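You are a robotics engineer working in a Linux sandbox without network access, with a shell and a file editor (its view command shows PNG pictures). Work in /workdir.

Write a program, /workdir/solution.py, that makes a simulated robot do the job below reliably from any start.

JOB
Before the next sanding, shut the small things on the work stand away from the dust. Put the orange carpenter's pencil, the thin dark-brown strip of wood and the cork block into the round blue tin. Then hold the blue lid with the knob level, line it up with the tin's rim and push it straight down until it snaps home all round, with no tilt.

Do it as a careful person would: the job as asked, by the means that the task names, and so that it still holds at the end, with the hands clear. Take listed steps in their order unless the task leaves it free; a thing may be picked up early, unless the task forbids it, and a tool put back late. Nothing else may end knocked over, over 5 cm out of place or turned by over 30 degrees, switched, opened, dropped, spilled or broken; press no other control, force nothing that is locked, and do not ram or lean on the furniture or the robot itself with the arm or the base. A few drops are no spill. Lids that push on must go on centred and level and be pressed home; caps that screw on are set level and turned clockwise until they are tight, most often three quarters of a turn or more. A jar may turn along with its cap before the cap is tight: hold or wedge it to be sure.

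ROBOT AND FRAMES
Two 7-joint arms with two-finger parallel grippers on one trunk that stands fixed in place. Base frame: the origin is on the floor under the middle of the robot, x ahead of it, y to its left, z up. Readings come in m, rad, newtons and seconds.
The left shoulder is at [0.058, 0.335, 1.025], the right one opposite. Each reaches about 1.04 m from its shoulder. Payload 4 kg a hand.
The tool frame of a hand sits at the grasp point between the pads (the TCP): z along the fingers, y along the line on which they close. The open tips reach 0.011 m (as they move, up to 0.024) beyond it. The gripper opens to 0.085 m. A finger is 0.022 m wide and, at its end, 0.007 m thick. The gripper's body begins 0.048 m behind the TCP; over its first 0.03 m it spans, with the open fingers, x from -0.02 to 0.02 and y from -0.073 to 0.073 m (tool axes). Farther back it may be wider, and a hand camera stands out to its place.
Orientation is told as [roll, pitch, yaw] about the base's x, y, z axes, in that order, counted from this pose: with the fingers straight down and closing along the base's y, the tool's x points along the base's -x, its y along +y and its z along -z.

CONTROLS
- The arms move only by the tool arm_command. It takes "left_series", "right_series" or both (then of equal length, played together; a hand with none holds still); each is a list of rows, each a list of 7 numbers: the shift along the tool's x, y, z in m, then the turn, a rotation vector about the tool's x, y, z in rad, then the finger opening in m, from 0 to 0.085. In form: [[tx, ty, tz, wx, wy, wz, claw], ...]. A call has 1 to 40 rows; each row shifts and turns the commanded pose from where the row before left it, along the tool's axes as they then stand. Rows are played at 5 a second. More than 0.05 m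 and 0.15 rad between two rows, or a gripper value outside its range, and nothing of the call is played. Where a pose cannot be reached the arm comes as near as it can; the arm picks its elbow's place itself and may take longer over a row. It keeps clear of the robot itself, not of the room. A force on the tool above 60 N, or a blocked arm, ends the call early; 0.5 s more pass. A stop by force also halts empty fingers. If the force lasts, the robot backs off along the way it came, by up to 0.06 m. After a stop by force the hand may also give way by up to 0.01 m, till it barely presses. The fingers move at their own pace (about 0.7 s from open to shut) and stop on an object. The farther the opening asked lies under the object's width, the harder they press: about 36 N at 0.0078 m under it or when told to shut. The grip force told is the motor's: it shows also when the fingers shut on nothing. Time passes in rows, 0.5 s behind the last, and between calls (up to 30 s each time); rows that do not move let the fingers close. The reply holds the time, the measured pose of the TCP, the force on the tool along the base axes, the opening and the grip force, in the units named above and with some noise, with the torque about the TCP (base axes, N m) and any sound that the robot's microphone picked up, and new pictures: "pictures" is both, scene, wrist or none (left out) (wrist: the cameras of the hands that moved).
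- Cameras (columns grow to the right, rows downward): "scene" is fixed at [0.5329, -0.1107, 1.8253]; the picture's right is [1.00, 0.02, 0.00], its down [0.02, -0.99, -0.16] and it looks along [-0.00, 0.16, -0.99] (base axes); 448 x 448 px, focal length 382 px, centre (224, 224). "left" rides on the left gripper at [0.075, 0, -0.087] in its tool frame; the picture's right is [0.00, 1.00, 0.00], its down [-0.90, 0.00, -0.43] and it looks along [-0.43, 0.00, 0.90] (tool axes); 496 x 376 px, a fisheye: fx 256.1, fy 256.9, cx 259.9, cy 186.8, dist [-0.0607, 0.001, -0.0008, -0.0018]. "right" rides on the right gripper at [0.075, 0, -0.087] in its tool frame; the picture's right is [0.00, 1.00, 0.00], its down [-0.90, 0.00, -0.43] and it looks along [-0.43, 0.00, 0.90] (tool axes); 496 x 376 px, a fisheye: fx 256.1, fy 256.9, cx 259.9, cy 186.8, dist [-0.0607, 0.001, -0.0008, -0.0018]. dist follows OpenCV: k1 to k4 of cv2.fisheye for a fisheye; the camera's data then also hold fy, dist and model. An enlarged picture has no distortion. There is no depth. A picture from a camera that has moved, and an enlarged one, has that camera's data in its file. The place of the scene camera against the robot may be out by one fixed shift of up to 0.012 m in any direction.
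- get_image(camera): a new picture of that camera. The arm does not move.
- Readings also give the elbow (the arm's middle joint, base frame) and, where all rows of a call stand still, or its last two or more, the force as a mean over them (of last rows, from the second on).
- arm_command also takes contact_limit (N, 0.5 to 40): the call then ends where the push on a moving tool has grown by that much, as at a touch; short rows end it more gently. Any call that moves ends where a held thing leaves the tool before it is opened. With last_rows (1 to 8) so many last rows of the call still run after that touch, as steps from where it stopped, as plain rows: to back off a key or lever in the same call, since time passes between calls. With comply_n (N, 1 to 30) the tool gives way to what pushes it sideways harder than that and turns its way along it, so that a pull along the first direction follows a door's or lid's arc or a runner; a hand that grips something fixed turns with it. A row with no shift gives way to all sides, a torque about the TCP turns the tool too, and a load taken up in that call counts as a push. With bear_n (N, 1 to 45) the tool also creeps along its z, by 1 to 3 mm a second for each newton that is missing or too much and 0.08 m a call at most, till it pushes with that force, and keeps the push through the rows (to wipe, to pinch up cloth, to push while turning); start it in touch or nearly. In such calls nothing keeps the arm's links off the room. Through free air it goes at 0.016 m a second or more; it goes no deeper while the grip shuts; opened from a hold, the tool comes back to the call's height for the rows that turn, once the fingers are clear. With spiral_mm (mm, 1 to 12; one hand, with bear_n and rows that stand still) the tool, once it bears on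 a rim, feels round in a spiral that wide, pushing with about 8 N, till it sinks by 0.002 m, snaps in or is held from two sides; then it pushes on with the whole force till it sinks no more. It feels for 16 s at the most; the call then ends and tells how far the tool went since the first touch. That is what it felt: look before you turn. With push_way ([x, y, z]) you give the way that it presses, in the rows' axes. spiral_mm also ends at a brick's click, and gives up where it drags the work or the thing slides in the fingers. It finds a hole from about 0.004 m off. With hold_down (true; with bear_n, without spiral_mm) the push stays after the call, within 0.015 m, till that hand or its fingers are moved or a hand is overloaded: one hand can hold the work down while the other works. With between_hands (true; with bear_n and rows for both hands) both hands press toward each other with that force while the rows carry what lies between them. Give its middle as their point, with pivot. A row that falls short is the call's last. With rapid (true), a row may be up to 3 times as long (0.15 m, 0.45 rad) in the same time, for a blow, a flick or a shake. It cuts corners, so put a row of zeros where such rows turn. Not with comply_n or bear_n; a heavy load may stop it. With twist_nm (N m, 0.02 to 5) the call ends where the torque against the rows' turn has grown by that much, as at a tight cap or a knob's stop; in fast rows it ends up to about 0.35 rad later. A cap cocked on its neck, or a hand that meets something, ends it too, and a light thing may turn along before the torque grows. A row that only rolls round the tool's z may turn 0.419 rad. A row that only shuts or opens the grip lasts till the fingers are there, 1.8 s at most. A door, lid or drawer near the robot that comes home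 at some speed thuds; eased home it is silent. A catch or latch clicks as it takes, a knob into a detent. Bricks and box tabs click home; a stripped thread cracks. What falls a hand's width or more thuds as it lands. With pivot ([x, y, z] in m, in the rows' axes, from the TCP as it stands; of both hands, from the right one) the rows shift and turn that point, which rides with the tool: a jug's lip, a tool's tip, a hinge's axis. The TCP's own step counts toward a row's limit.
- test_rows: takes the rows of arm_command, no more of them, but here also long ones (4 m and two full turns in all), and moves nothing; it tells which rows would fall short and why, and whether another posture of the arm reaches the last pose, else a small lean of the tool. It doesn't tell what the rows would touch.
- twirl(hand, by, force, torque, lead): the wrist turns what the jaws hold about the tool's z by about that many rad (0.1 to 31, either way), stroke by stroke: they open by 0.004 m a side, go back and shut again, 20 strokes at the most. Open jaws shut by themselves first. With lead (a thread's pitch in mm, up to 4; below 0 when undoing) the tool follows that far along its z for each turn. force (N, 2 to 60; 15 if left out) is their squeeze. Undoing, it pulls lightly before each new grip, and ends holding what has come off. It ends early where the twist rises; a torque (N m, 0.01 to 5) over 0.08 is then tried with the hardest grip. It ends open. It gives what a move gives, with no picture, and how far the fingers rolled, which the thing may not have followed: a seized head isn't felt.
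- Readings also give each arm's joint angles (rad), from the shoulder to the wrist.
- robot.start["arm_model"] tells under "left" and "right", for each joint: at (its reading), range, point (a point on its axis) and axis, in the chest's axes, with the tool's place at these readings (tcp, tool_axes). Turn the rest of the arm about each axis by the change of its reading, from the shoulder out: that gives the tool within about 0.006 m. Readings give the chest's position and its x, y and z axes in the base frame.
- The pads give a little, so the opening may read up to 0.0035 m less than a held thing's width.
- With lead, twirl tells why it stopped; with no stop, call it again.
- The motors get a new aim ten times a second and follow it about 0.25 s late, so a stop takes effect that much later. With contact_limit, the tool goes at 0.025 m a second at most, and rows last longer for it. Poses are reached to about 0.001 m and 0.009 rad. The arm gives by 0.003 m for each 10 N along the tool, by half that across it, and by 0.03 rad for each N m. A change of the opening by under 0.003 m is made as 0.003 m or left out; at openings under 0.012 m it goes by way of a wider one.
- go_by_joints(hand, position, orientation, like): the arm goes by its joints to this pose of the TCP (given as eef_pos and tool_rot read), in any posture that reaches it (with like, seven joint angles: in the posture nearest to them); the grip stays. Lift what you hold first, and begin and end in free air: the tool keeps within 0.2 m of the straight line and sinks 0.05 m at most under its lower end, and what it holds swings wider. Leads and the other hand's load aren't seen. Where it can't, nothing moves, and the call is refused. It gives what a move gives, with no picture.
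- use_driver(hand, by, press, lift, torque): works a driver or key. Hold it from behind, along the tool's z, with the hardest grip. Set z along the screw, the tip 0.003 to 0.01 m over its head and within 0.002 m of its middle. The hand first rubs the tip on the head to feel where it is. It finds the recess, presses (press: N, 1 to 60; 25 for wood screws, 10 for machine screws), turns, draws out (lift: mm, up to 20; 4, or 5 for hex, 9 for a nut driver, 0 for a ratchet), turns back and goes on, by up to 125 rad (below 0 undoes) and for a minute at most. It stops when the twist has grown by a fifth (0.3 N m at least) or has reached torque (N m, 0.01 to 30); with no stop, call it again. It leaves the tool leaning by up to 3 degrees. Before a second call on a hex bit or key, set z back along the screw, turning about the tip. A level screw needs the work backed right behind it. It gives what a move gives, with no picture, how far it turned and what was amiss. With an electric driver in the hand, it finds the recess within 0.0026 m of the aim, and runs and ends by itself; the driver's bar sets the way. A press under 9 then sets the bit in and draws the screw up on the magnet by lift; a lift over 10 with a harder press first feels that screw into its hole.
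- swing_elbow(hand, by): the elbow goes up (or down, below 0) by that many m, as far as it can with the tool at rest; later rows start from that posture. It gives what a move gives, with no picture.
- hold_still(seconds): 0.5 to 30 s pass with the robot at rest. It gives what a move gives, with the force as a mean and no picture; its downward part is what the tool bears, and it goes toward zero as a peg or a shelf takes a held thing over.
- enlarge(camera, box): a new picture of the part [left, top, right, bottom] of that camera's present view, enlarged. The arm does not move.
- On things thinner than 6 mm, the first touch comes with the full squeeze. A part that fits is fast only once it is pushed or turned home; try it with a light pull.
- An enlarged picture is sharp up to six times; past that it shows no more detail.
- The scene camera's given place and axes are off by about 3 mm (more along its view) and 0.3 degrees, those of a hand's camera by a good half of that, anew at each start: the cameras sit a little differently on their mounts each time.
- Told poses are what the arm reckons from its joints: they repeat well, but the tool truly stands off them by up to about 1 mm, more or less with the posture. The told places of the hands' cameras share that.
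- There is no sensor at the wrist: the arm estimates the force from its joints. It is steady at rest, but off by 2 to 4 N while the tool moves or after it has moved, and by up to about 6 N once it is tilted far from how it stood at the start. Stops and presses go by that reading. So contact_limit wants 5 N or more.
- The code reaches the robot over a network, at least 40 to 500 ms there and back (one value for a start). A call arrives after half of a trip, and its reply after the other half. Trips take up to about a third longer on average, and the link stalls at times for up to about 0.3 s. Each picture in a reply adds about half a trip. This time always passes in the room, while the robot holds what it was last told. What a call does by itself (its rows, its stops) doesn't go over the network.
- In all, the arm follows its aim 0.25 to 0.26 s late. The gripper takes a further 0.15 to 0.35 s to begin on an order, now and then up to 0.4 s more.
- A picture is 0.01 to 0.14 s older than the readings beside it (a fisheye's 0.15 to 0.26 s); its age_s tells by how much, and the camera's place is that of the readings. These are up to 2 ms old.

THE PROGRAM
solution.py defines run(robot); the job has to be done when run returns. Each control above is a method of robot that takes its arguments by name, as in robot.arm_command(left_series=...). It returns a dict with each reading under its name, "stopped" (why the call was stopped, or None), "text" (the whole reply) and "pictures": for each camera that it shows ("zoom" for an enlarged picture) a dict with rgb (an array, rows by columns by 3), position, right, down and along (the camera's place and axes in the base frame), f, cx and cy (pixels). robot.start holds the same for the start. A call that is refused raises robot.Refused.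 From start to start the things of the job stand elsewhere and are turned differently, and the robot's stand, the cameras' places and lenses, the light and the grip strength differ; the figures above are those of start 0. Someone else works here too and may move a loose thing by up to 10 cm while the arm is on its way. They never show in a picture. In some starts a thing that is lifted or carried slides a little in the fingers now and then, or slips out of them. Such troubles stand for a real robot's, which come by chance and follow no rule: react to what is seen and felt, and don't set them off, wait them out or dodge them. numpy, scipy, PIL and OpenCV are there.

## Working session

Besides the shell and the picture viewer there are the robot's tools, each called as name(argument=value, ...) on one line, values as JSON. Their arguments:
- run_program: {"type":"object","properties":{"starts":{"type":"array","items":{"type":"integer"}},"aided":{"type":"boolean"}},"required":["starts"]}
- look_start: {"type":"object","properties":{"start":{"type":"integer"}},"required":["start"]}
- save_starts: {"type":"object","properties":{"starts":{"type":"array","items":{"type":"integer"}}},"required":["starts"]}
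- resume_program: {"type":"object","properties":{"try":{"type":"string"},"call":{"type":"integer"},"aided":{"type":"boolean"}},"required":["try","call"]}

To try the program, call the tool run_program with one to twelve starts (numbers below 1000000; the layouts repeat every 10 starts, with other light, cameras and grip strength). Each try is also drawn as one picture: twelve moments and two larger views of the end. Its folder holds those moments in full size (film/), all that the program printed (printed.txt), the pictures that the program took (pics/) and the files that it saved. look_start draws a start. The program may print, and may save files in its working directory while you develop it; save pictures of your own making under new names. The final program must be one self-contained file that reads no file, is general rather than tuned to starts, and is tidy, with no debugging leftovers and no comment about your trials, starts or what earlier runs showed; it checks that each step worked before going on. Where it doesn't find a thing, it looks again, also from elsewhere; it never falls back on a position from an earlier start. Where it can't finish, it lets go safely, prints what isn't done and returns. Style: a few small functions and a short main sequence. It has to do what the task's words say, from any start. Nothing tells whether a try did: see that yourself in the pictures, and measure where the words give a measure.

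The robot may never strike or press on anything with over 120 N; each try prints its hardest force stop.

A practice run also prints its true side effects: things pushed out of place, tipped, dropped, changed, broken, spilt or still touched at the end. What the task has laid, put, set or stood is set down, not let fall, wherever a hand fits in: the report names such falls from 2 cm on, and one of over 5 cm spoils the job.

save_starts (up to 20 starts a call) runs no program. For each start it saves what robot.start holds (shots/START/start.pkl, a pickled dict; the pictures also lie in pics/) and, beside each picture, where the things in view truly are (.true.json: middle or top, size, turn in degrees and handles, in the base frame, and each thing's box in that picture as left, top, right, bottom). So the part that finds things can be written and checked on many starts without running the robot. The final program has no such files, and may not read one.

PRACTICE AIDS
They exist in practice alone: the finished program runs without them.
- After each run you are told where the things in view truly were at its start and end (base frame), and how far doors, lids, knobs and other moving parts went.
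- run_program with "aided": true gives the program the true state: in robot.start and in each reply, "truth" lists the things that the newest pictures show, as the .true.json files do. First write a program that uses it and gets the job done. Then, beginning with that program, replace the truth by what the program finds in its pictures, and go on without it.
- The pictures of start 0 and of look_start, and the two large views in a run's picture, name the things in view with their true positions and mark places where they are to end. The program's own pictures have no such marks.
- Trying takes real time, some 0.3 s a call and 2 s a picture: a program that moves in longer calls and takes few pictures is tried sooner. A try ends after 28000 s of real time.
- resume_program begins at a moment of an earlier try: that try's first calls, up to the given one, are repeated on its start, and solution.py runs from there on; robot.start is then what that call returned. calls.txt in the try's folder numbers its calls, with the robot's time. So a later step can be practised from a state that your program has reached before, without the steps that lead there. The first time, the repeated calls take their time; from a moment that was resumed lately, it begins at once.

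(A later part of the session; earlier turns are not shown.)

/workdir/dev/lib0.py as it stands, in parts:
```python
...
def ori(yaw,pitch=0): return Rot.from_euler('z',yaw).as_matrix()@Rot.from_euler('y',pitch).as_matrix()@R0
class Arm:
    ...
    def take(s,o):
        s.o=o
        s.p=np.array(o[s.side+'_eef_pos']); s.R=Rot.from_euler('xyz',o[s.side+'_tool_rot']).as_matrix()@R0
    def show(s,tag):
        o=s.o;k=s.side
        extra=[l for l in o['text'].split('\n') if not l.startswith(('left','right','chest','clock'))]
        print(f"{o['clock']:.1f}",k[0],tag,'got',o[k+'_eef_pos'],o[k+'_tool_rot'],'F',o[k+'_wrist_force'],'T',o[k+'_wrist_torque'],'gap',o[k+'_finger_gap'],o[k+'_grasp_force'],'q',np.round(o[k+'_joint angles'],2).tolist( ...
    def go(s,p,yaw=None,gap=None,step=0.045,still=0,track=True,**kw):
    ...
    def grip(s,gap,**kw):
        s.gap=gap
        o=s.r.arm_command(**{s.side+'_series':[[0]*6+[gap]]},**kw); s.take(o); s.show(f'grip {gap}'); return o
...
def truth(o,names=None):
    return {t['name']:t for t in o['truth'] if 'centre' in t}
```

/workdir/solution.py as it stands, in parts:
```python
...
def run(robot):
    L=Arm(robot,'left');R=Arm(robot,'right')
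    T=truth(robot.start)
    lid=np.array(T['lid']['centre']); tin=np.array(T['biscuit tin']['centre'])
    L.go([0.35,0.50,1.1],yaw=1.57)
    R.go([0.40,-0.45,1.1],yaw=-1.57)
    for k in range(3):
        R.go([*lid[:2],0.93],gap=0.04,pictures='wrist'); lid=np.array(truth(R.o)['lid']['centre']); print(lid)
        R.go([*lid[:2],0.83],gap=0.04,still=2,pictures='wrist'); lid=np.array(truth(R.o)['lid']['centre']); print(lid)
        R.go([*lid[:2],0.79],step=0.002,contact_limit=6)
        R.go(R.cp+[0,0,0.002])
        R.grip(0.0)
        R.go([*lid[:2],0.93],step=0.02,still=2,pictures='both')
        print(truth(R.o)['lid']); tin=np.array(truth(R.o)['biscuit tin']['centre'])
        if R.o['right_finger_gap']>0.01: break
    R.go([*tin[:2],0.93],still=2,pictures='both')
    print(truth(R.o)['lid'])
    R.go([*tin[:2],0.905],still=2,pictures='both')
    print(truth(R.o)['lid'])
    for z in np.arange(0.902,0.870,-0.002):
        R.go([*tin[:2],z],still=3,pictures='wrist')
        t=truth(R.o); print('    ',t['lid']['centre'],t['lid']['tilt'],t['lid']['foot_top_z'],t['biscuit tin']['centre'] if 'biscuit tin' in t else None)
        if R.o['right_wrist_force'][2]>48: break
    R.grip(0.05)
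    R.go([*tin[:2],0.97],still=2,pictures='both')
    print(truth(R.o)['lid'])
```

run_program(starts=[0,1], aided=true)

```text
start 0: the program ran to its end; ended at 68 s after 29 calls; force stops 0; side effects: none; picture: runs/004_start0/film.png
truly, at the start (base frame, m): carpenter's pencil middle [0.662, -0.12, 0.759], turned -172.0 degrees; biscuit tin top [0.44, 0.1, 0.778], turned 180.0 degrees; sapele offcut middle [0.675, -0.22, 0.759], turned -176.0 degrees; cork block middle [0.699, 0.272, 0.771], turned -85.0 degrees; biscuit tin middle [0.44, 0.1, 0.816], turned 180.0 degrees; orbital sander switch middle [0.48, -0.37, 0.92], turned to 0.1 degrees (shut 0.0, open 50.0); lid middle [0.45, -0.15, 0.791], turned 180.0 degrees; long MDF board middle [0.45, -0.14, 0.765], turned -79.0 degrees; 120 grit sanding disc middle [0.545, 0.325, 0.757], turned -160.0 degrees; orbital sander middle [0.464, -0.367, 0.841], turned -100.0 degrees
truly, at the end (base frame, m): carpenter's pencil middle [0.662, -0.12, 0.759], turned -172.0 degrees; biscuit tin top [0.442, 0.101, 0.778], turned 180.0 degrees; sapele offcut middle [0.675, -0.22, 0.759], turned -176.0 degrees; cork block middle [0.699, 0.272, 0.771], turned -85.0 degrees; biscuit tin middle [0.442, 0.101, 0.816], turned 180.0 degrees; lid middle [0.442, 0.101, 0.862], turned -179.0 degrees; long MDF board middle [0.45, -0.14, 0.765], turned -79.0 degrees; worn sanding disc middle [0.68, 0.065, 0.757], turned -130.0 degrees; 120 grit sanding disc middle [0.545, 0.325, 0.757], turned -160.0 degrees
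truly, parts that move: orbital sander switch turns from 0 (shut) to 50 (open) degrees: 0.1 at the start, 0 to 0.1 on the way, 0 at the end
7, 12.1] T [-0.09, -0.12, 0.13] gap 0.0213 36.0 q [0.91, 0.76, 0.13, 1.24, -0.1, 1.15, 0.79] []
     [0.441, 0.1, 0.862] 0 [0.845, 0.879] [0.441, 0.1, 0.816]
49.8 r -> [0.44, 0.1, 0.882] -1.57 got [0.4403, 0.1004, 0.8915] [0.0, 0.002, -1.57] F [-4.7, -3.0, 14.9] T [-0.09, -0.1, 0.13] gap 0.0213 35.8 q [0.91, 0.75, 0.13, 1.25, -0.1, 1.14, 0.79] []
     [0.441, 0.1, 0.862] 0 [0.845, 0.879] [0.441, 0.1, 0.816]
51.9 r -> [0.44, 0.1, 0.88] -1.57 got [0.4404, 0.1005, 0.8915] [0.002, 0.002, -1.57] F [-5.5, -4.0, 18.0] T [-0.08, -0.08, 0.13] gap 0.0213 35.2 q [0.91, 0.75, 0.13, 1.25, -0.1, 1.14, 0.79] []
     [0.441, 0.101, 0.862] 0 [0.845, 0.879] [0.441, 0.101, 0.816]
53.9 r -> [0.44, 0.1, 0.878] -1.57 got [0.4406, 0.1008, 0.8914] [0.002, 0.003, -1.57] F [-6.0, -4.7, 20.9] T [-0.1, -0.03, 0.13] gap 0.0213 35.8 q [0.91, 0.75, 0.13, 1.25, -0.1, 1.14, 0.79] []
     [0.441, 0.101, 0.862] 0 [0.845, 0.879] [0.441, 0.101, 0.816]
55.9 r -> [0.44, 0.1, 0.876] -1.57 got [0.4407, 0.1009, 0.8913] [0.002, 0.005, -1.57] F [-6.3, -4.0, 23.6] T [-0.09, 0.03, 0.14] gap 0.0213 35.6 q [0.91, 0.75, 0.13, 1.25, -0.1, 1.14, 0.8] []
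     [0.441, 0.101, 0.862] 0 [0.845, 0.879] [0.441, 0.101, 0.816]
58.0 r -> [0.44, 0.1, 0.874] -1.57 got [0.441, 0.1011, 0.8903] [0.002, 0.007, -1.571] F [-6.8, -5.2, 24.2] T [-0.03, -0.03, 0.11] gap 0.0213 35.9 q [0.91, 0.75, 0.13, 1.25, -0.1, 1.14, 0.8] []
     [0.441, 0.101, 0.862] 0 [0.845, 0.879] [0.441, 0.101, 0.816]
60.0 r -> [0.44, 0.1, 0.872] -1.57 got [0.4411, 0.1017, 0.8879] [0.002, 0.007, -1.571] F [-8.2, -5.3, 24.2] T [0.03, -0.18, 0.16] gap 0.0213 35.2 q [0.91, 0.76, 0.13, 1.25, -0.1, 1.13, 0.8] []
     [0.441, 0.101, 0.862] 0 [0.845, 0.879] [0.441, 0.101, 0.816]
62.0 r -> [0.44, 0.1, 0.87] -1.57 got [0.4412, 0.1019, 0.8876] [0.002, 0.009, -1.571] F [-8.2, -4.9, 26.0] T [-0.01, -0.1, 0.16] gap 0.0213 36.0 q [0.91, 0.76, 0.13, 1.25, -0.1, 1.13, 0.8] []
     [0.442, 0.101, 0.862] 0 [0.845, 0.879] [0.442, 0.101, 0.816]
65.3 r grip 0.05 got [0.4413, 0.1019, 0.8875] [0.002, 0.007, -1.571] F [-1.4, -0.9, 0.3] T [0.11, -0.19, 0.14] gap 0.0498 0.0 q [0.91, 0.76, 0.12, 1.25, -0.1, 1.13, 0.79] []
67.2 r -> [0.44, 0.1, 0.97] -1.57 got [0.4414, 0.0999, 0.9705] [0.003, 0.0, -1.571] F [-0.4, -1.0, -1.1] T [0.08, -0.04, -0.02] gap 0.0498 0.1 q [0.9, 0.69, 0.12, 1.11, -0.08, 1.35, 0.78] []
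{'name': 'lid', 'centre': [0.442, 0.101, 0.862], 'size': [0.202, 0.202, 0.034], 'yaw': -179.0, 'tilt': 0, 'foot_top_z': [0.845, 0.879], 'handles': [[0.442, 0.101, 0.874]]}

start 1: the program ran to its end; ended at 51 s after 28 calls; force stops 0; side effects: none; picture: runs/004_start1/film.png
truly, at the start (base frame, m): carpenter's pencil middle [0.662, -0.22, 0.759], turned -172.0 degrees; biscuit tin top [0.44, 0.0, 0.778], turned 180.0 degrees; sapele offcut middle [0.687, -0.398, 0.759], turned 95.0 degrees; cork block middle [0.7, 0.2, 0.771], turned 180.0 degrees; biscuit tin middle [0.44, 0.0, 0.816], turned 180.0 degrees; orbital sander switch middle [0.48, -0.47, 0.92], turned to 0.1 degrees (shut 0.0, open 50.0); lid middle [0.45, -0.25, 0.791], turned 180.0 degrees; long MDF board middle [0.45, -0.24, 0.765], turned -79.0 degrees; orbital sander middle [0.464, -0.467, 0.841], turned -100.0 degrees
truly, at the end (base frame, m): carpenter's pencil middle [0.662, -0.22, 0.759], turned -172.0 degrees; biscuit tin top [0.441, 0.001, 0.778], turned -180.0 degrees; sapele offcut middle [0.687, -0.398, 0.759], turned 95.0 degrees; cork block middle [0.7, 0.2, 0.771], turned 180.0 degrees; biscuit tin middle [0.441, 0.001, 0.816], turned -180.0 degrees; lid middle [0.444, -0.033, 0.872], turned -180.0 degrees; long MDF board middle [0.45, -0.24, 0.765], turned -79.0 degrees; worn sanding disc middle [0.68, -0.035, 0.757], turned -130.0 degrees; 120 grit sanding disc middle [0.545, 0.225, 0.757], turned -160.0 degrees; orbital sander switch middle [0.48, -0.47, 0.92], turned to -0.0 degrees (shut 0.0, open 50.0)
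truly, parts that move: orbital sander switch turns from 0 (shut) to 50 (open) degrees: 0.1 at the start, 0 to 0.1 on the way, -0 at the end
gap 0.0213 24.4 q [3.05, -1.13, 1.56, 1.64, 1.13, 1.53, 0.03] []
     [0.443, -0.033, 0.874] 4 [0.85, 0.898] [0.44, 0.0, 0.816]
37.7 r -> [0.44, 0.0, 0.884] -1.57 got [0.4426, -0.0342, 0.8995] [0.001, 0.021, -1.571] F [-3.9, -6.3, 29.6] T [0.3, 0.01, -0.12] gap 0.0213 24.4 q [3.05, -1.13, 1.56, 1.64, 1.13, 1.53, 0.03] []
     [0.443, -0.033, 0.874] 4 [0.849, 0.899] [0.44, 0.0, 0.816]
39.2 r -> [0.44, 0.0, 0.882] -1.57 got [0.4427, -0.0343, 0.8991] [0.0, 0.023, -1.571] F [-4.4, -7.3, 33.0] T [0.36, 0.06, -0.09] gap 0.0213 25.3 q [3.04, -1.13, 1.56, 1.64, 1.13, 1.53, 0.03] []
     [0.443, -0.033, 0.873] 5 [0.846, 0.9] [0.44, 0.001, 0.816]
40.9 r -> [0.44, 0.0, 0.88] -1.57 got [0.4428, -0.0349, 0.8984] [-0.002, 0.025, -1.571] F [-4.4, -8.3, 34.2] T [0.37, 0.15, -0.05] gap 0.0213 25.5 q [3.04, -1.13, 1.56, 1.64, 1.13, 1.53, 0.03] []
     [0.443, -0.034, 0.872] 8 [0.84, 0.904] [0.44, 0.001, 0.816]
42.6 r -> [0.44, 0.0, 0.878] -1.57 got [0.4429, -0.0348, 0.8981] [-0.002, 0.023, -1.569] F [-4.8, -9.1, 38.1] T [0.33, 0.19, -0.04] gap 0.0213 24.9 q [3.04, -1.14, 1.56, 1.64, 1.13, 1.53, 0.03] []
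     [0.443, -0.034, 0.872] 9 [0.837, 0.906] [0.44, 0.001, 0.816]
44.1 r -> [0.44, 0.0, 0.876] -1.57 got [0.443, -0.0346, 0.8981] [-0.002, 0.021, -1.569] F [-4.9, -8.3, 41.8] T [0.25, 0.24, -0.03] gap 0.0213 24.6 q [3.04, -1.13, 1.56, 1.64, 1.13, 1.53, 0.03] []
     [0.443, -0.033, 0.872] 9 [0.837, 0.906] [0.44, 0.001, 0.816]
45.6 r -> [0.44, 0.0, 0.874] -1.57 got [0.4434, -0.0341, 0.8979] [-0.002, 0.021, -1.569] F [-5.3, -8.9, 45.5] T [0.21, 0.25, -0.04] gap 0.0213 24.4 q [3.05, -1.13, 1.56, 1.64, 1.13, 1.53, 0.03] []
     [0.443, -0.033, 0.872] 9 [0.837, 0.906] [0.44, 0.001, 0.816]
47.2 r -> [0.44, 0.0, 0.872] -1.57 got [0.4435, -0.0339, 0.8979] [0.0, 0.021, -1.569] F [-5.2, -9.5, 49.5] T [0.12, 0.31, 0.12] gap 0.0213 25.4 q [3.05, -1.13, 1.56, 1.64, 1.13, 1.53, 0.03] []
     [0.443, -0.033, 0.872] 9 [0.837, 0.906] [0.441, 0.001, 0.816]
49.5 r grip 0.05 got [0.444, -0.0338, 0.8988] [-0.003, 0.025, -1.569] F [-1.2, 0.5, -0.7] T [-0.13, -0.23, -0.05] gap 0.0499 0.1 q [3.04, -1.13, 1.56, 1.64, 1.13, 1.52, 0.04] []
51.2 r -> [0.44, 0.0, 0.97] -1.57 got [0.4423, -0.0332, 0.9703] [-0.002, 0.002, -1.569] F [0.7, -0.5, -0.7] T [-0.07, 0.18, -0.14] gap 0.0499 0.0 q [3.06, -0.96, 1.6, 1.51, 0.96, 1.58, 0.15] []
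{'name': 'lid', 'centre': [0.444, -0.033, 0.872], 'size': [0.202, 0.202, 0.034], 'yaw': -180.0, 'tilt': 9, 'foot_top_z': [0.837, 0.906], 'handles': [[0.444, -0.035, 0.884]]}
```

```bash
cd /workdir; head -44 runs/004_start0/printed.txt | cut -c1-330; echo; head -18 runs/004_start1/printed.txt | cut -c1-330
```

```text
3.3 l -> [0.35, 0.5, 1.1] 1.57 got [0.3494, 0.5002, 1.0991] [0.0, 0.005, 1.572] F [0.0, 1.0, 0.1] T [-0.14, -0.35, -0.05] gap 0.0851 0.1 q [-0.81, 0.07, -0.3, 1.62, 0.02, 1.46, 2.09] []
6.9 r -> [0.4, -0.45, 1.1] -1.57 got [0.4, -0.4505, 1.1009] [-0.002, 0.002, -1.571] F [-0.3, 0.0, 0.0] T [-0.05, 0.05, 0.07] gap 0.0851 0.0 q [0.02, 0.11, 0.42, 1.57, -0.05, 1.47, 1.97] []
10.2 r -> [0.45, -0.15, 0.93] -1.57 got [0.45, -0.1512, 0.9311] [0.003, -0.002, -1.571] F [-0.8, -0.2, -0.4] T [-0.05, -0.12, -0.1] gap 0.0403 0.0 q [0.55, 0.4, 0.17, 1.75, -0.08, 0.99, 1.22] []
[ 0.45  -0.15   0.791]
13.2 r -> [0.45, -0.15, 0.83] -1.57 got [0.4507, -0.1499, 0.8305] [0.003, -0.002, -1.571] F [0.4, -0.3, 0.3] T [-0.05, 0.1, 0.0] gap 0.0403 0.1 q [0.54, 0.57, 0.16, 1.87, -0.13, 0.71, 1.26] []
[ 0.45  -0.15   0.791]
16.6 r -> [0.45, -0.15, 0.79] -1.57 got [0.4504, -0.15, 0.8146] [0.001, -0.002, -1.571] F [0.1, -0.1, 1.4] T [-0.01, 0.02, 0.08] gap 0.0407 0.5 q [0.53, 0.6, 0.15, 1.89, -0.13, 0.66, 1.26] ['stopped in row 11 (right hand): the force on the tool changed by as much as was asked; the']
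17.7 r -> [0.45, -0.15, 0.8166] -1.57 got [0.4507, -0.1498, 0.817] [0.003, -0.002, -1.571] F [-0.5, 1.0, -0.1] T [-0.15, -0.11, -0.03] gap 0.0403 0.0 q [0.54, 0.59, 0.15, 1.89, -0.13, 0.67, 1.26] []
19.5 r grip 0.0 got [0.4504, -0.1499, 0.8169] [0.001, -0.002, -1.571] F [-1.5, 0.5, -0.9] T [-0.09, -0.11, -0.11] gap 0.0213 36.1 q [0.54, 0.59, 0.15, 1.89, -0.13, 0.67, 1.26] []
22.1 r -> [0.45, -0.15, 0.93] -1.57 got [0.4501, -0.1501, 0.9299] [0.003, -0.002, -1.571] F [0.1, -0.2, -1.6] T [0.08, 0.07, -0.14] gap 0.0213 35.7 q [0.55, 0.4, 0.16, 1.75, -0.07, 0.99, 1.21] []
{'name': 'lid', 'centre': [0.45, -0.151, 0.9], 'size': [0.202, 0.202, 0.034], 'yaw': -180.0, 'tilt': 2, 'foot_top_z': [0.88, 0.92], 'handles': [[0.45, -0.151, 0.913]]}
25.1 r -> [0.44, 0.1, 0.93] -1.57 got [0.4404, 0.1002, 0.9301] [0.003, -0.002, -1.571] F [-0.5, -0.5, -2.1] T [0.13, -0.05, 0.01] gap 0.0213 35.9 q [0.92, 0.72, 0.14, 1.19, -0.1, 1.24, 0.79] []
{'name': 'lid', 'centre': [0.44, 0.1, 0.9], 'size': [0.202, 0.202, 0.034], 'yaw': -179.0, 'tilt': 4, 'foot_top_z': [0.876, 0.924], 'handles': [[0.441, 0.1, 0.912]]}
27.2 r -> [0.44, 0.1, 0.905] -1.57 got [0.4404, 0.0999, 0.9056] [0.003, -0.002, -1.571] F [-0.4, -0.4, -1.9] T [0.14, -0.12, 0.01] gap 0.0213 35.8 q [0.92, 0.74, 0.14, 1.23, -0.1, 1.18, 0.79] []
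{'name': 'lid', 'centre': [0.44, 0.1, 0.875], 'size': [0.202, 0.202, 0.034], 'yaw': -179.0, 'tilt': 3, 'foot_top_z': [0.853, 0.898], 'handles': [[0.441, 0.1, 0.888]]}
29.5 r -> [0.44, 0.1, 0.902] -1.57 got [0.4404, 0.0999, 0.9018] [0.003, -0.002, -1.571] F [-1.2, -1.1, -1.4] T [0.21, -0.12, 0.06] gap 0.0213 35.7 q [0.92, 0.74, 0.14, 1.23, -0.1, 1.17, 0.79] []
     [0.44, 0.1, 0.872] 3 [0.849, 0.895] [0.44, 0.1, 0.816]
31.5 r -> [0.44, 0.1, 0.9] -1.57 got [0.4408, 0.1, 0.9] [0.003, -0.002, -1.571] F [-0.6, -0.7, -1.3] T [0.16, -0.12, 0.14] gap 0.0213 35.4 q [0.92, 0.74, 0.14, 1.24, -0.1, 1.17, 0.79] []
     [0.44, 0.1, 0.87] 3 [0.847, 0.893] [0.44, 0.1, 0.816]
33.5 r -> [0.44, 0.1, 0.898] -1.57 got [0.4411, 0.1003, 0.898] [0.003, -0.002, -1.571] F [-0.9, -0.8, -0.9] T [0.15, -0.16, 0.11] gap 0.0213 35.5 q [0.92, 0.75, 0.14, 1.24, -0.1, 1.16, 0.79] []
     [0.441, 0.1, 0.868] 3 [0.845, 0.891] [0.44, 0.1, 0.816]
35.7 r -> [0.44, 0.1, 0.896] -1.57 got [0.4411, 0.1003, 0.8971] [0.0, -0.002, -1.571] F [-0.1, -1.4, 1.1] T [0.11, -0.07, -0.01] gap 0.0213 35.7 q [0.92, 0.75, 0.13, 1.23, -0.1, 1.16, 0.79] []
     [0.441, 0.101, 0.867] 3 [0.844, 0.89] [0.44, 0.1, 0.816]
37.7 r -> [0.44, 0.1, 0.894] -1.57 got [0.4409, 0.1005, 0.8951] [0.004, -0.003, -1.571] F [-0.7, -1.2, 2.3] T [0.01, -0.22, 0.11] gap 0.0213 35.3 q [0.92, 0.75, 0.14, 1.24, -0.1, 1.16, 0.79] []
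     [0.441, 0.101, 0.865] 2 [0.844, 0.886] [0.44, 0.1, 0.816]
39.7 r -> [0.44, 0.1, 0.892] -1.57 got [0.4405, 0.1004, 0.8929] [0.002, -0.002, -1.571] F [-2.9, -1.5, 2.1] T [-0.03, -0.36, 0.17] gap 0.0213 36.1 q [0.92, 0.75, 0.13, 1.24, -0.1, 1.15, 0.79] []
     [0.441, 0.1, 0.863] 1 [0.844, 0.882] [0.44, 0.1, 0.816]
41.7 r -> [0.44, 0.1, 0.89] -1.57 got [0.4405, 0.1004, 0.8928] [0.002, -0.002, -1.571] F [-2.3, -1.4, 4.0] T [-0.04, -0.27, 0.19] gap 0.0213 35.7 q [0.92, 0.75, 0.13, 1.24, -0.1, 1.15, 0.79] []
     [0.441, 0.1, 0.863] 1 [0.844, 0.882] [0.44, 0.1, 0.816]
43.8 r -> [0.44, 0.1, 0.888] -1.57 got [0.44, 0.1002, 0.8915] [0.0, -0.002, -1.571] F [-3.8, -1.5, 5.9] T [-0.05, -0.22, 0.14] gap 0.0213 35.8 q [0.92, 0.75, 0.13, 1.25, -0.1, 1.15, 0.79] ['heard: snap']
     [0.44, 0.1, 0.862] 0 [0.845, 0.879] [0.44, 0.1, 0.816]
45.8 r -> [0.44, 0.1, 0.886] -1.57 got [0.4401, 0.1003, 0.8915] [0.0, -0.002, -1.571] F [-4.8, -2.0, 9.2] T [-0.07, -0.17, 0.12] gap 0.0213 35.6 q [0.91, 0.75, 0.13, 1.25, -0.1, 1.15, 0.79] []
     [0.44, 0.1, 0.862] 0 [0.845, 0.879] [0.44, 0.1, 0.816]
47.8 r -> [0.44, 0.1, 0.884] -1.57 got [0.4403, 0.1004, 0.8915] [0.0, 0.0, -1.571] F [-5.4, -2.7, 12.1] T [-0.09, -0.12, 0.13] gap 0.0213 36.0 q [0.91, 0.76, 0.13, 1.24, -0.1, 1.15, 0.79] []
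     [0.441, 0.1, 0.862] 0 [0.845, 0.879] [0.441, 0.1, 0.816]
49.8 r -> [0.44, 0.1, 0.882] -1.57 got [0.4403, 0.1004, 0.8915] [0.0, 0.002, -1.57] F [-4.7, -3.0, 14.9] T [-0.09, -0.1, 0.13] gap 0.0213 35.8 q [0.91, 0.75, 0.13, 1.25, -0.1, 1.14, 0.79] []
     [0.441, 0.1, 0.862] 0 [0.845, 0.879] [0.441, 0.1, 0.816]
51.9 r -> [0.44, 0.1, 0.88] -1.57 got [0.4404, 0.1005, 0.8915] [0.002, 0.002, -1.57] F [-5.5, -4.0, 18.0] T [-0.08, -0.08, 0.13] gap 0.0213 35.2 q [0.91, 0.75, 0.13, 1.25, -0.1, 1.14, 0.79] []
     [0.441, 0.101, 0.862] 0 [0.845, 0.879] [0.441, 0.101, 0.816]
53.9 r -> [0.44, 0.1, 0.878] -1.57 got [0.4406, 0.1008, 0.8914] [0.002, 0.003, -1.57] F [-6.0, -4.7, 20.9] T [-0.1, -0.03, 0.13] gap 0.0213 35.8 q [0.91, 0.75, 0.13, 1.25, -0.1, 1.14, 0.79] []
     [0.441, 0.101, 0.862] 0 [0.845, 0.879] [0.441, 0.101, 0.816]
55.9 r -> [0.44, 0.1, 0.876] -1.57 got [0.4407, 0.1009, 0.8913] [0.002, 0.005, -1.57] F [-6.3, -4.0, 23.6] T [-0.09, 0.03, 0.14] gap 0.0213 35.6 q [0.91, 0.75, 0.13, 1.25, -0.1, 1.14, 0.8] []
     [0.441, 0.101, 0.862] 0 [0.845, 0.879] [0.441, 0.101, 0.816]
58.0 r -> [0.44, 0.1, 0.874] -1.57 got [0.441, 0.1011, 0.8903] [0.002, 0.007, -1.571] F [-6.8, -5.2, 24.2] T [-0.03, -0.03, 0.11] gap 0.0213 35.9 q [0.91, 0.75, 0.13, 1.25, -0.1, 1.14, 0.8] []

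3.8 l -> [0.35, 0.5, 1.1] 1.57 got [0.3507, 0.4994, 1.0995] [-0.005, -0.002, 1.567] F [0.0, -2.2, -0.8] T [0.32, -0.3, -0.13] gap 0.0853 0.1 q [-0.16, 0.05, 0.39, 1.64, -0.02, 1.45, 2.13] []
6.8 r -> [0.4, -0.45, 1.1] -1.57 got [0.401, -0.4505, 1.1005] [-0.002, 0.004, -1.567] F [1.4, 0.0, 0.1] T [0.0, 0.23, -0.18] gap 0.0853 0.1 q [1.68, -0.44, 1.56, 1.58, 0.43, 1.57, 1.44] []
8.8 r -> [0.45, -0.25, 0.93] -1.57 got [0.45, -0.2492, 0.9304] [-0.005, -0.004, -1.571] F [-0.2, -0.8, -0.3] T [-0.01, -0.03, 0.1] gap 0.04 0.1 q [2.53, -0.58, 2.0, 1.86, 0.59, 1.1, 0.81] []
[ 0.45  -0.25   0.791]
10.5 r -> [0.45, -0.25, 0.83] -1.57 got [0.4499, -0.2496, 0.8307] [-0.004, 0.0, -1.571] F [0.6, 0.2, -0.1] T [-0.11, 0.09, -0.11] gap 0.04 0.1 q [2.66, -0.72, 2.18, 2.0, 0.8, 0.86, 0.65] []
[ 0.45  -0.25   0.791]
13.4 r -> [0.45, -0.25, 0.79] -1.57 got [0.4503, -0.2495, 0.8147] [-0.004, 0.002, -1.571] F [0.2, 0.5, 0.5] T [-0.22, 0.12, -0.12] gap 0.04 0.0 q [2.68, -0.75, 2.22, 2.01, 0.84, 0.82, 0.61] ['stopped in row 11 (right hand): the force on the tool changed by as much as was asked; the']
14.3 r -> [0.45, -0.25, 0.8167] -1.57 got [0.4502, -0.2503, 0.8162] [-0.004, 0.002, -1.571] F [0.9, 0.3, -1.3] T [-0.13, 0.18, -0.14] gap 0.04 0.1 q [2.67, -0.75, 2.21, 2.01, 0.84, 0.83, 0.62] []
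15.7 r grip 0.0 got [0.4502, -0.2498, 0.8163] [-0.002, 0.0, -1.569] F [0.0, 0.3, 0.6] T [-0.03, 0.07, -0.17] gap 0.0213 25.4 q [2.67, -0.75, 2.21, 2.01, 0.84, 0.83, 0.62] []
18.0 r -> [0.45, -0.25, 0.93] -1.57 got [0.4505, -0.2501, 0.9303] [-0.004, 0.0, -1.571] F [0.8, 0.6, -2.3] T [-0.12, 0.06, -0.23] gap 0.0213 25.2 q [2.52, -0.58, 1.99, 1.87, 0.6, 1.1, 0.81] []
{'name': 'lid', 'centre': [0.451, -0.25, 0.905], 'size': [0.202, 0.202, 0.034], 'yaw': 180.0, 'tilt': 0, 'foot_top_z': [0.888, 0.921], 'handles': [[0.451, -0.25, 0.917]]}
20.7 r -> [0.44, 0.0, 0.93] -1.57 got [0.4422, -0.0337, 0.9297] [-0.004, 0.0, -1.573] F [-1.3, -0.7, -1.7] T [-0.07, -0.31, 0.02] gap 0.0213 25.1 q [3.06, -1.02, 1.63, 1.58, 1.01, 1.52, 0.1] []
{'name': 'lid', 'centre': [0.442, -0.034, 0.904], 'size': [0.202, 0.202, 0.034], 'yaw': 180.0, 'tilt': 0, 'foot_top_z': [0.887, 0.921], 'handles': [[0.442, -0.034, 0.917]]}
22.2 r -> [0.44, 0.0, 0.905] -1.57 got [0.4422, -0.0334, 0.9049] [-0.002, 0.0, -1.573] F [-0.8, 0.4, -0.2] T [-0.05, -0.19, -0.11] gap 0.0213 25.1 q [3.06, -1.08, 1.62, 1.62, 1.08, 1.51, 0.06] []
{'name': 'lid', 'centre': [0.442, -0.034, 0.879], 'size': [0.202, 0.202, 0.034], 'yaw': 180.0, 'tilt': 0, 'foot_top_z': [0.862, 0.896], 'handles': [[0.442, -0.034, 0.892]]}
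23.8 r -> [0.44, 0.0, 0.902] -1.57 got [0.4423, -0.0335, 0.9017] [-0.002, 0.0, -1.573] F [-1.1, 0.6, -0.2] T [-0.18, -0.26, -0.09] gap 0.0213 25.4 q [3.06, -1.08, 1.62, 1.62, 1.08, 1.5, 0.06] []
     [0.442, -0.034, 0.876] 0 [0.859, 0.893] [0.44, 0.0, 0.816]
25.4 r -> [0.44, 0.0, 0.9] -1.57 got [0.4423, -0.0336, 0.9011] [-0.002, 0.002, -1.573] F [-0.5, 0.7, 2.0] T [-0.13, -0.25, -0.12] gap 0.0213 24.9 q [3.06, -1.08, 1.62, 1.62, 1.08, 1.5, 0.05] []
```

```bash
cd /workdir; cat > dev/kin.py <<'E'
import numpy as np,pickle
from scipy.spatial.transform import Rotation as Rot
from scipy.optimize import least_squares
R0=np.diag([-1.,1,-1])
S=pickle.load(open('/workdir/shots/0/start.pkl','rb'))
def fk(side,q):
    m=S['arm_model'][side]; R=np.eye(3);t=np.zeros(3);pts=[]
    for a,p,q0,qi in zip(m['axis'],m['point'],m['at'],q):
        a=np.array(a);p=np.array(p);pts.append(R@p+t)
        r=Rot.from_rotvec(a/np.linalg.norm(a)*(qi-q0)).as_matrix()
        t=R@(p-r@p)+t;R=R@r
    c=np.array(S['chest position'])
    return R@m['tcp']+t+c,R@np.array(m['tool_axes']).T,np.array(pts)+c
def ik(side,p,yaw,like,w=0.003):
    Rt=Rot.from_euler('z',yaw).as_matrix()@R0
    def f(q):
        P,R,_=fk(side,q); return np.r_[P-p,0.3*Rot.from_matrix(R@Rt.T).as_rotvec(),w*(q-like)]
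    r=least_squares(f,like); return r.x,np.linalg.norm(r.fun[:6])
if __name__=='__main__':
    np.set_printoptions(precision=2,suppress=True,linewidth=150)
    for side,s in (('right',-1),('left',1)):
        for q3 in (0.0,0.4,0.8):
            like=np.array([0.3*-1*0,0.6,s*q3,1.3,0,1.2,1.0])
            for p,yaw in (([0.45,s*0.6,1.05],s*2.2),([0.40,s*0.15,0.95],s*2.0),([0.44,-s*0.1,0.95],s*2),([0.7,s*0.2,0.9],s*3.1)):
                q,e=ik(side,np.array(p),yaw,like); print(side,q3,p,yaw,q,round(e,4),fk(side,q)[2][3])
E
python3 dev/kin.py
```

```text
right 0.0 [0.45, -0.6, 1.05] -2.2 [-0.53  0.4   0.12  1.34 -0.05  1.4   1.59] 0.0 [ 0.2  -0.42  1.41]
right 0.0 [0.4, -0.15, 0.95] -2.0 [ 0.36  0.3  -0.16  1.84  0.05  1.01  0.6 ] 0.0001 [ 0.18 -0.29  1.43]
right 0.0 [0.44, 0.1, 0.95] -2 [ 0.82  0.7  -0.05  1.15  0.03  1.29  0.28] 0.0 [ 0.25 -0.13  1.35]
right 0.0 [0.7, -0.2, 0.9] -3.1 [ 0.26  0.96  0.19  0.8  -0.16  1.39 -0.08] 0.0001 [ 0.39 -0.25  1.27]
right 0.4 [0.45, -0.6, 1.05] -2.2 [-0.69  0.41 -0.13  1.33  0.05  1.4   1.51] 0.0 [ 0.18 -0.44  1.41]
right 0.4 [0.4, -0.15, 0.95] -2.0 [ 0.2   0.31 -0.37  1.84  0.13  1.01  0.52] 0.0 [ 0.19 -0.31  1.43]
right 0.4 [0.44, 0.1, 0.95] -2 [ 0.73  0.72 -0.24  1.14  0.16  1.3   0.19] 0.0001 [ 0.27 -0.15  1.34]
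right 0.4 [0.7, -0.2, 0.9] -3.1 [ 0.2   0.96  0.    0.8  -0.    1.39 -0.16] 0.0001 [ 0.4  -0.27  1.27]
right 0.8 [0.45, -0.6, 1.05] -2.2 [-0.85  0.43 -0.38  1.33  0.16  1.41  1.41] 0.0 [ 0.17 -0.46  1.41]
right 0.8 [0.4, -0.15, 0.95] -2.0 [ 0.05  0.34 -0.56  1.83  0.21  1.02  0.44] 0.0001 [ 0.2  -0.33  1.42]
right 0.8 [0.44, 0.1, 0.95] -2 [ 0.64  0.74 -0.43  1.14  0.29  1.32  0.1 ] 0.0001 [ 0.29 -0.17  1.34]
right 0.8 [0.7, -0.2, 0.9] -3.1 [ 0.13  0.97 -0.19  0.79  0.16  1.39 -0.23] 0.0001 [ 0.4  -0.29  1.26]
left 0.0 [0.45, 0.6, 1.05] 2.2 [-0.53  0.4   0.12  1.34 -0.05  1.4   1.59] 0.0 [0.2  0.42 1.41]
left 0.0 [0.4, 0.15, 0.95] 2.0 [ 0.36  0.3  -0.16  1.84  0.05  1.01  0.6 ] 0.0001 [0.18 0.29 1.43]
left 0.0 [0.44, -0.1, 0.95] 2 [ 0.82  0.7  -0.05  1.15  0.03  1.29  0.27] 0.0 [0.25 0.13 1.35]
left 0.0 [0.7, 0.2, 0.9] 3.1 [ 0.26  0.96  0.19  0.8  -0.16  1.39 -0.08] 0.0001 [0.39 0.25 1.27]
left 0.4 [0.45, 0.6, 1.05] 2.2 [-0.38  0.41  0.35  1.35 -0.14  1.41  1.67] 0.0 [0.21 0.4  1.41]
left 0.4 [0.4, 0.15, 0.95] 2.0 [ 0.53  0.29  0.07  1.85 -0.02  1.    0.68] 0.0001 [0.17 0.27 1.43]
left 0.4 [0.44, -0.1, 0.95] 2 [ 0.92  0.7   0.15  1.15 -0.1   1.3   0.37] 0.0 [0.23 0.12 1.35]
left 0.4 [0.7, 0.2, 0.9] 3.1 [ 0.33  0.97  0.37  0.81 -0.31  1.41 -0.01] 0.0001 [0.39 0.22 1.26]
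left 0.8 [0.45, 0.6, 1.05] 2.2 [-0.25  0.43  0.57  1.35 -0.23  1.43  1.75] 0.0 [0.23 0.38 1.41]
left 0.8 [0.4, 0.15, 0.95] 2.0 [ 0.72  0.29  0.3   1.86 -0.1   1.01  0.76] 0.0001 [0.16 0.25 1.43]
left 0.8 [0.44, -0.1, 0.95] 2 [ 1.02  0.71  0.36  1.16 -0.24  1.31  0.46] 0.0 [0.21 0.1  1.34]
left 0.8 [0.7, 0.2, 0.9] 3.1 [ 0.39  0.98  0.56  0.81 -0.46  1.44  0.05] 0.0001 [0.39 0.2  1.25]
```

save_starts(starts=[20,21,22,23,24,25,26,27,28,29,30,31,32,33,34,35,36,37,38,39])

```text
shots/20: start.pkl, pics/000_scene.true.json, pics/000_right.true.json, pics/000_left.true.json
shots/21: start.pkl, pics/000_scene.true.json, pics/000_right.true.json, pics/000_left.true.json
shots/22: start.pkl, pics/000_scene.true.json, pics/000_right.true.json, pics/000_left.true.json
shots/23: start.pkl, pics/000_scene.true.json, pics/000_right.true.json, pics/000_left.true.json
shots/24: start.pkl, pics/000_scene.true.json, pics/000_right.true.json, pics/000_left.true.json
shots/25: start.pkl, pics/000_scene.true.json, pics/000_right.true.json, pics/000_left.true.json
shots/26: start.pkl, pics/000_scene.true.json, pics/000_right.true.json, pics/000_left.true.json
shots/27: start.pkl, pics/000_scene.true.json, pics/000_right.true.json, pics/000_left.true.json
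shots/28: start.pkl, pics/000_scene.true.json, pics/000_right.true.json, pics/000_left.true.json
shots/29: start.pkl, pics/000_scene.true.json, pics/000_right.true.json, pics/000_left.true.json
shots/30: start.pkl, pics/000_scene.true.json, pics/000_right.true.json, pics/000_left.true.json
shots/31: start.pkl, pics/000_scene.true.json, pics/000_right.true.json, pics/000_left.true.json
shots/32: start.pkl, pics/000_scene.true.json, pics/000_right.true.json, pics/000_left.true.json
shots/33: start.pkl, pics/000_scene.true.json, pics/000_right.true.json, pics/000_left.true.json
shots/34: start.pkl, pics/000_scene.true.json, pics/000_right.true.json, pics/000_left.true.json
shots/35: start.pkl, pics/000_scene.true.json, pics/000_right.true.json, pics/000_left.true.json
shots/36: start.pkl, pics/000_scene.true.json, pics/000_right.true.json, pics/000_left.true.json
shots/37: start.pkl, pics/000_scene.true.json, pics/000_right.true.json, pics/000_left.true.json
shots/38: start.pkl, pics/000_scene.true.json, pics/000_right.true.json, pics/000_left.true.json
shots/39: start.pkl, pics/000_scene.true.json, pics/000_right.true.json, pics/000_left.true.json
```

```bash
cd /workdir; cat > dev/e3.py <<'E'
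REC=[]
def rec(o,tag):
    for c,p in o['pictures'].items():
        REC.append(dict(tag=tag,cam=c,pic=p,truth=o.get('truth'),o={k:v for k,v in o.items() if k not in('pictures','truth','text')}))
    pickle.dump(REC,open('rec.pkl','wb'))
def reach(g): return np.interp(g,[0,0.02,0.04,0.06,0.085],[0.0243,0.0243,0.0226,0.019,0.011])
def park(A,joints=False):
    s=1 if A.side=='left' else -1
    p=[0.45,s*0.6,1.05]
    if joints:
        o=A.r.go_by_joints(hand=A.side,position=p,orientation=[0,0,s*2.2],like=[-0.85,0.43,-0.38,1.33,0.16,1.41,1.41]); A.take(o); A.yaw=s*2.2; A.cp=np.array(p); A.cR=ori(A.yaw); A.show('joints')
    else:
        A.go([A.cp[0],A.cp[1],max(A.cp[2],0.95)]); A.go(p,yaw=s*2.2)
def near(A,p):
    s=1 if A.side=='left' else -1
    sh=np.array([0.06,s*0.335]); d=np.array(p[:2])-sh; m=np.sqrt(0.72**2-(p[2]+0.31-1.025)**2)
    n=np.linalg.norm(d)
    return [*(sh+d*min(1,m/n)),p[2]]
def pickyaw(A,a):
    c=2.25 if A.side=='left' else -2.25
    return c+(a-c+np.pi/2)%np.pi-np.pi/2
def look(A,tag,T):
    o=A.r.get_image(camera=A.side); rec(o,tag)
    t=truth(o)
    for k in t:
        if k in T and k in NAMES and np.linalg.norm(np.subtract(t[k]['centre'],T[k]['centre']))>0.004: print('      MOVED',k,T[k]['centre'],T[k]['yaw'],'->',t[k]['centre'],t[k]['yaw'],'tilt',t[k]['tilt'],'rel',np.round(np.array(t[k]['centre'])-A.p,4))
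    T.update(t)
def scene(robot,T,tag):
    o=robot.get_image(camera='scene'); rec(o,tag); t=truth(o)
    for k in t:
        if k in T and k in NAMES and np.linalg.norm(np.subtract(t[k]['centre'],T[k]['centre']))>0.004: print('      MOVED',k,T[k]['centre'],T[k]['yaw'],'->',t[k]['centre'],t[k]['yaw'],'tilt',t[k]['tilt'])
    T.update(t)
NAMES=["carpenter's pencil",'sapele offcut','cork block','biscuit tin','lid']
def run(robot):
    L=Arm(robot,'left');R=Arm(robot,'right')
    T=truth(robot.start)
    park(L,True);park(R,True)
    scene(robot,T,'scene')
    for name,A,gap,off,pa in ((NAMES[0],R,0.04,-0.016,0),(NAMES[1],R,0.04,0.016,0),(NAMES[2],L,0.085,0,np.pi/2)):
      for k in range(3):
        t=T[name]; w=t['size'][1]
        if np.linalg.norm(np.subtract(t['centre'],T['biscuit tin']['centre'])[:2])<0.06: break
        A.go(near(A,[*t['centre'][:2],0.92]),yaw=pickyaw(A,np.radians(t['yaw'])),gap=gap)
        look(A,'hover '+name,T); t=T[name]
        A.go(near(A,[*t['centre'][:2],t['foot_top_z'][1]+0.045]),yaw=pickyaw(A,np.radians(t['yaw'])))
        look(A,'low '+name,T)
        if np.linalg.norm(np.subtract(t['centre'],T[name]['centre']))>0.004:
            A.go(near(A,[*t['centre'][:2],0.92])); continue
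        z=t['foot_top_z'][0]
        if gap<0.05:
            A.go([*t['centre'][:2],z+0.015],step=0.003,contact_limit=6)
            A.go(A.cp+[0,0,0.0025])
        else:
            A.go([*t['centre'][:2],z+0.019+0.008],step=0.004,contact_limit=6)
        h=A.p[2]-z
        A.grip(0.0)
        o=A.go(near(A,[*t['centre'][:2],0.88+h]),step=0.025)
        look(A,'lifted '+name,T)
        if A.o[A.side+'_finger_gap']<w/2: 
            park(A); scene(robot,T,'scene drop'); continue
        tin=T['biscuit tin']['centre']; yaw=pickyaw(A,-2.4+pa)
        o=A.go([*tin[:2],0.88+h],yaw=yaw,step=0.03)
        look(A,'over '+name,T)
        if A.o[A.side+'_finger_gap']<w/2: 
            park(A); scene(robot,T,'scene drop'); continue
        tin=np.array(T['biscuit tin']['centre'])[:2]
        xy=tin+off*np.array([-np.sin(-2.4),np.cos(-2.4)])-(np.array(T[name]['centre'])-A.p)[:2]
        A.go([*xy,0.88+h])
        A.go([*xy,0.80+h],step=0.015,contact_limit=8)
        A.go([*xy,0.765+h],step=0.003,contact_limit=6)
        A.grip(min(0.085,w+0.01))
        A.go([*xy,0.93])
        look(A,'placed '+name,T)
        print('   ',T[name])
        break
      if name!=NAMES[0]: park(A); scene(robot,T,'scene after '+name)
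    A=R
    for k in range(3):
        lid=np.array(T['lid']['centre']); tin=np.array(T['biscuit tin']['centre'])
        A.go([*tin[:2],0.93],yaw=-2.0,gap=0.04); A.go([*tin[:2],0.90]); look(A,'tin',T)
        A.go([*lid[:2],0.93]); look(A,'hover lid',T); lid=np.array(T['lid']['centre'])
        A.go([*lid[:2],0.85]); look(A,'low lid',T); lid=np.array(T['lid']['centre'])
        A.go([*lid[:2],0.85])
        A.go([*lid[:2],0.79],step=0.003,contact_limit=6)
        A.go(A.cp+[0,0,0.002])
        A.grip(0.0); look(A,'gripped lid',T)
        A.go([*lid[:2],0.925],step=0.02); look(A,'lifted lid',T)
        if A.o['right_finger_gap']<0.01: park(A); scene(robot,T,'scene drop'); continue
        tin=np.array(T['biscuit tin']['centre'])
        A.go([*tin[:2],0.925],step=0.025); look(A,'over lid',T)
        if A.o['right_finger_gap']<0.01: park(A); scene(robot,T,'scene drop'); continue
        tin=np.array(T['biscuit tin']['centre'])
        xy=tin[:2]-(np.array(T['lid']['centre'])-A.p)[:2]
        A.go([*xy,0.915])
        A.go([*xy,0.87],step=0.003,contact_limit=5); look(A,'touch lid',T); print(T['lid'])
        for i in range(14):
            o=A.go(A.cp-[0,0,0.002],still=2)
            if 'snap' in o['text']: break
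        look(A,'snapped lid',T); print(T['lid'])
        A.go([*A.cp[:2],A.p[2]])
        A.grip(0.05)
        A.go([*xy,0.95]); look(A,'end',T)
        break
    park(A); scene(robot,T,'scene end')
    for n in NAMES: print(T[n])
E
cat dev/lib0.py dev/e3.py > solution.py
```

```text
(no output)
```

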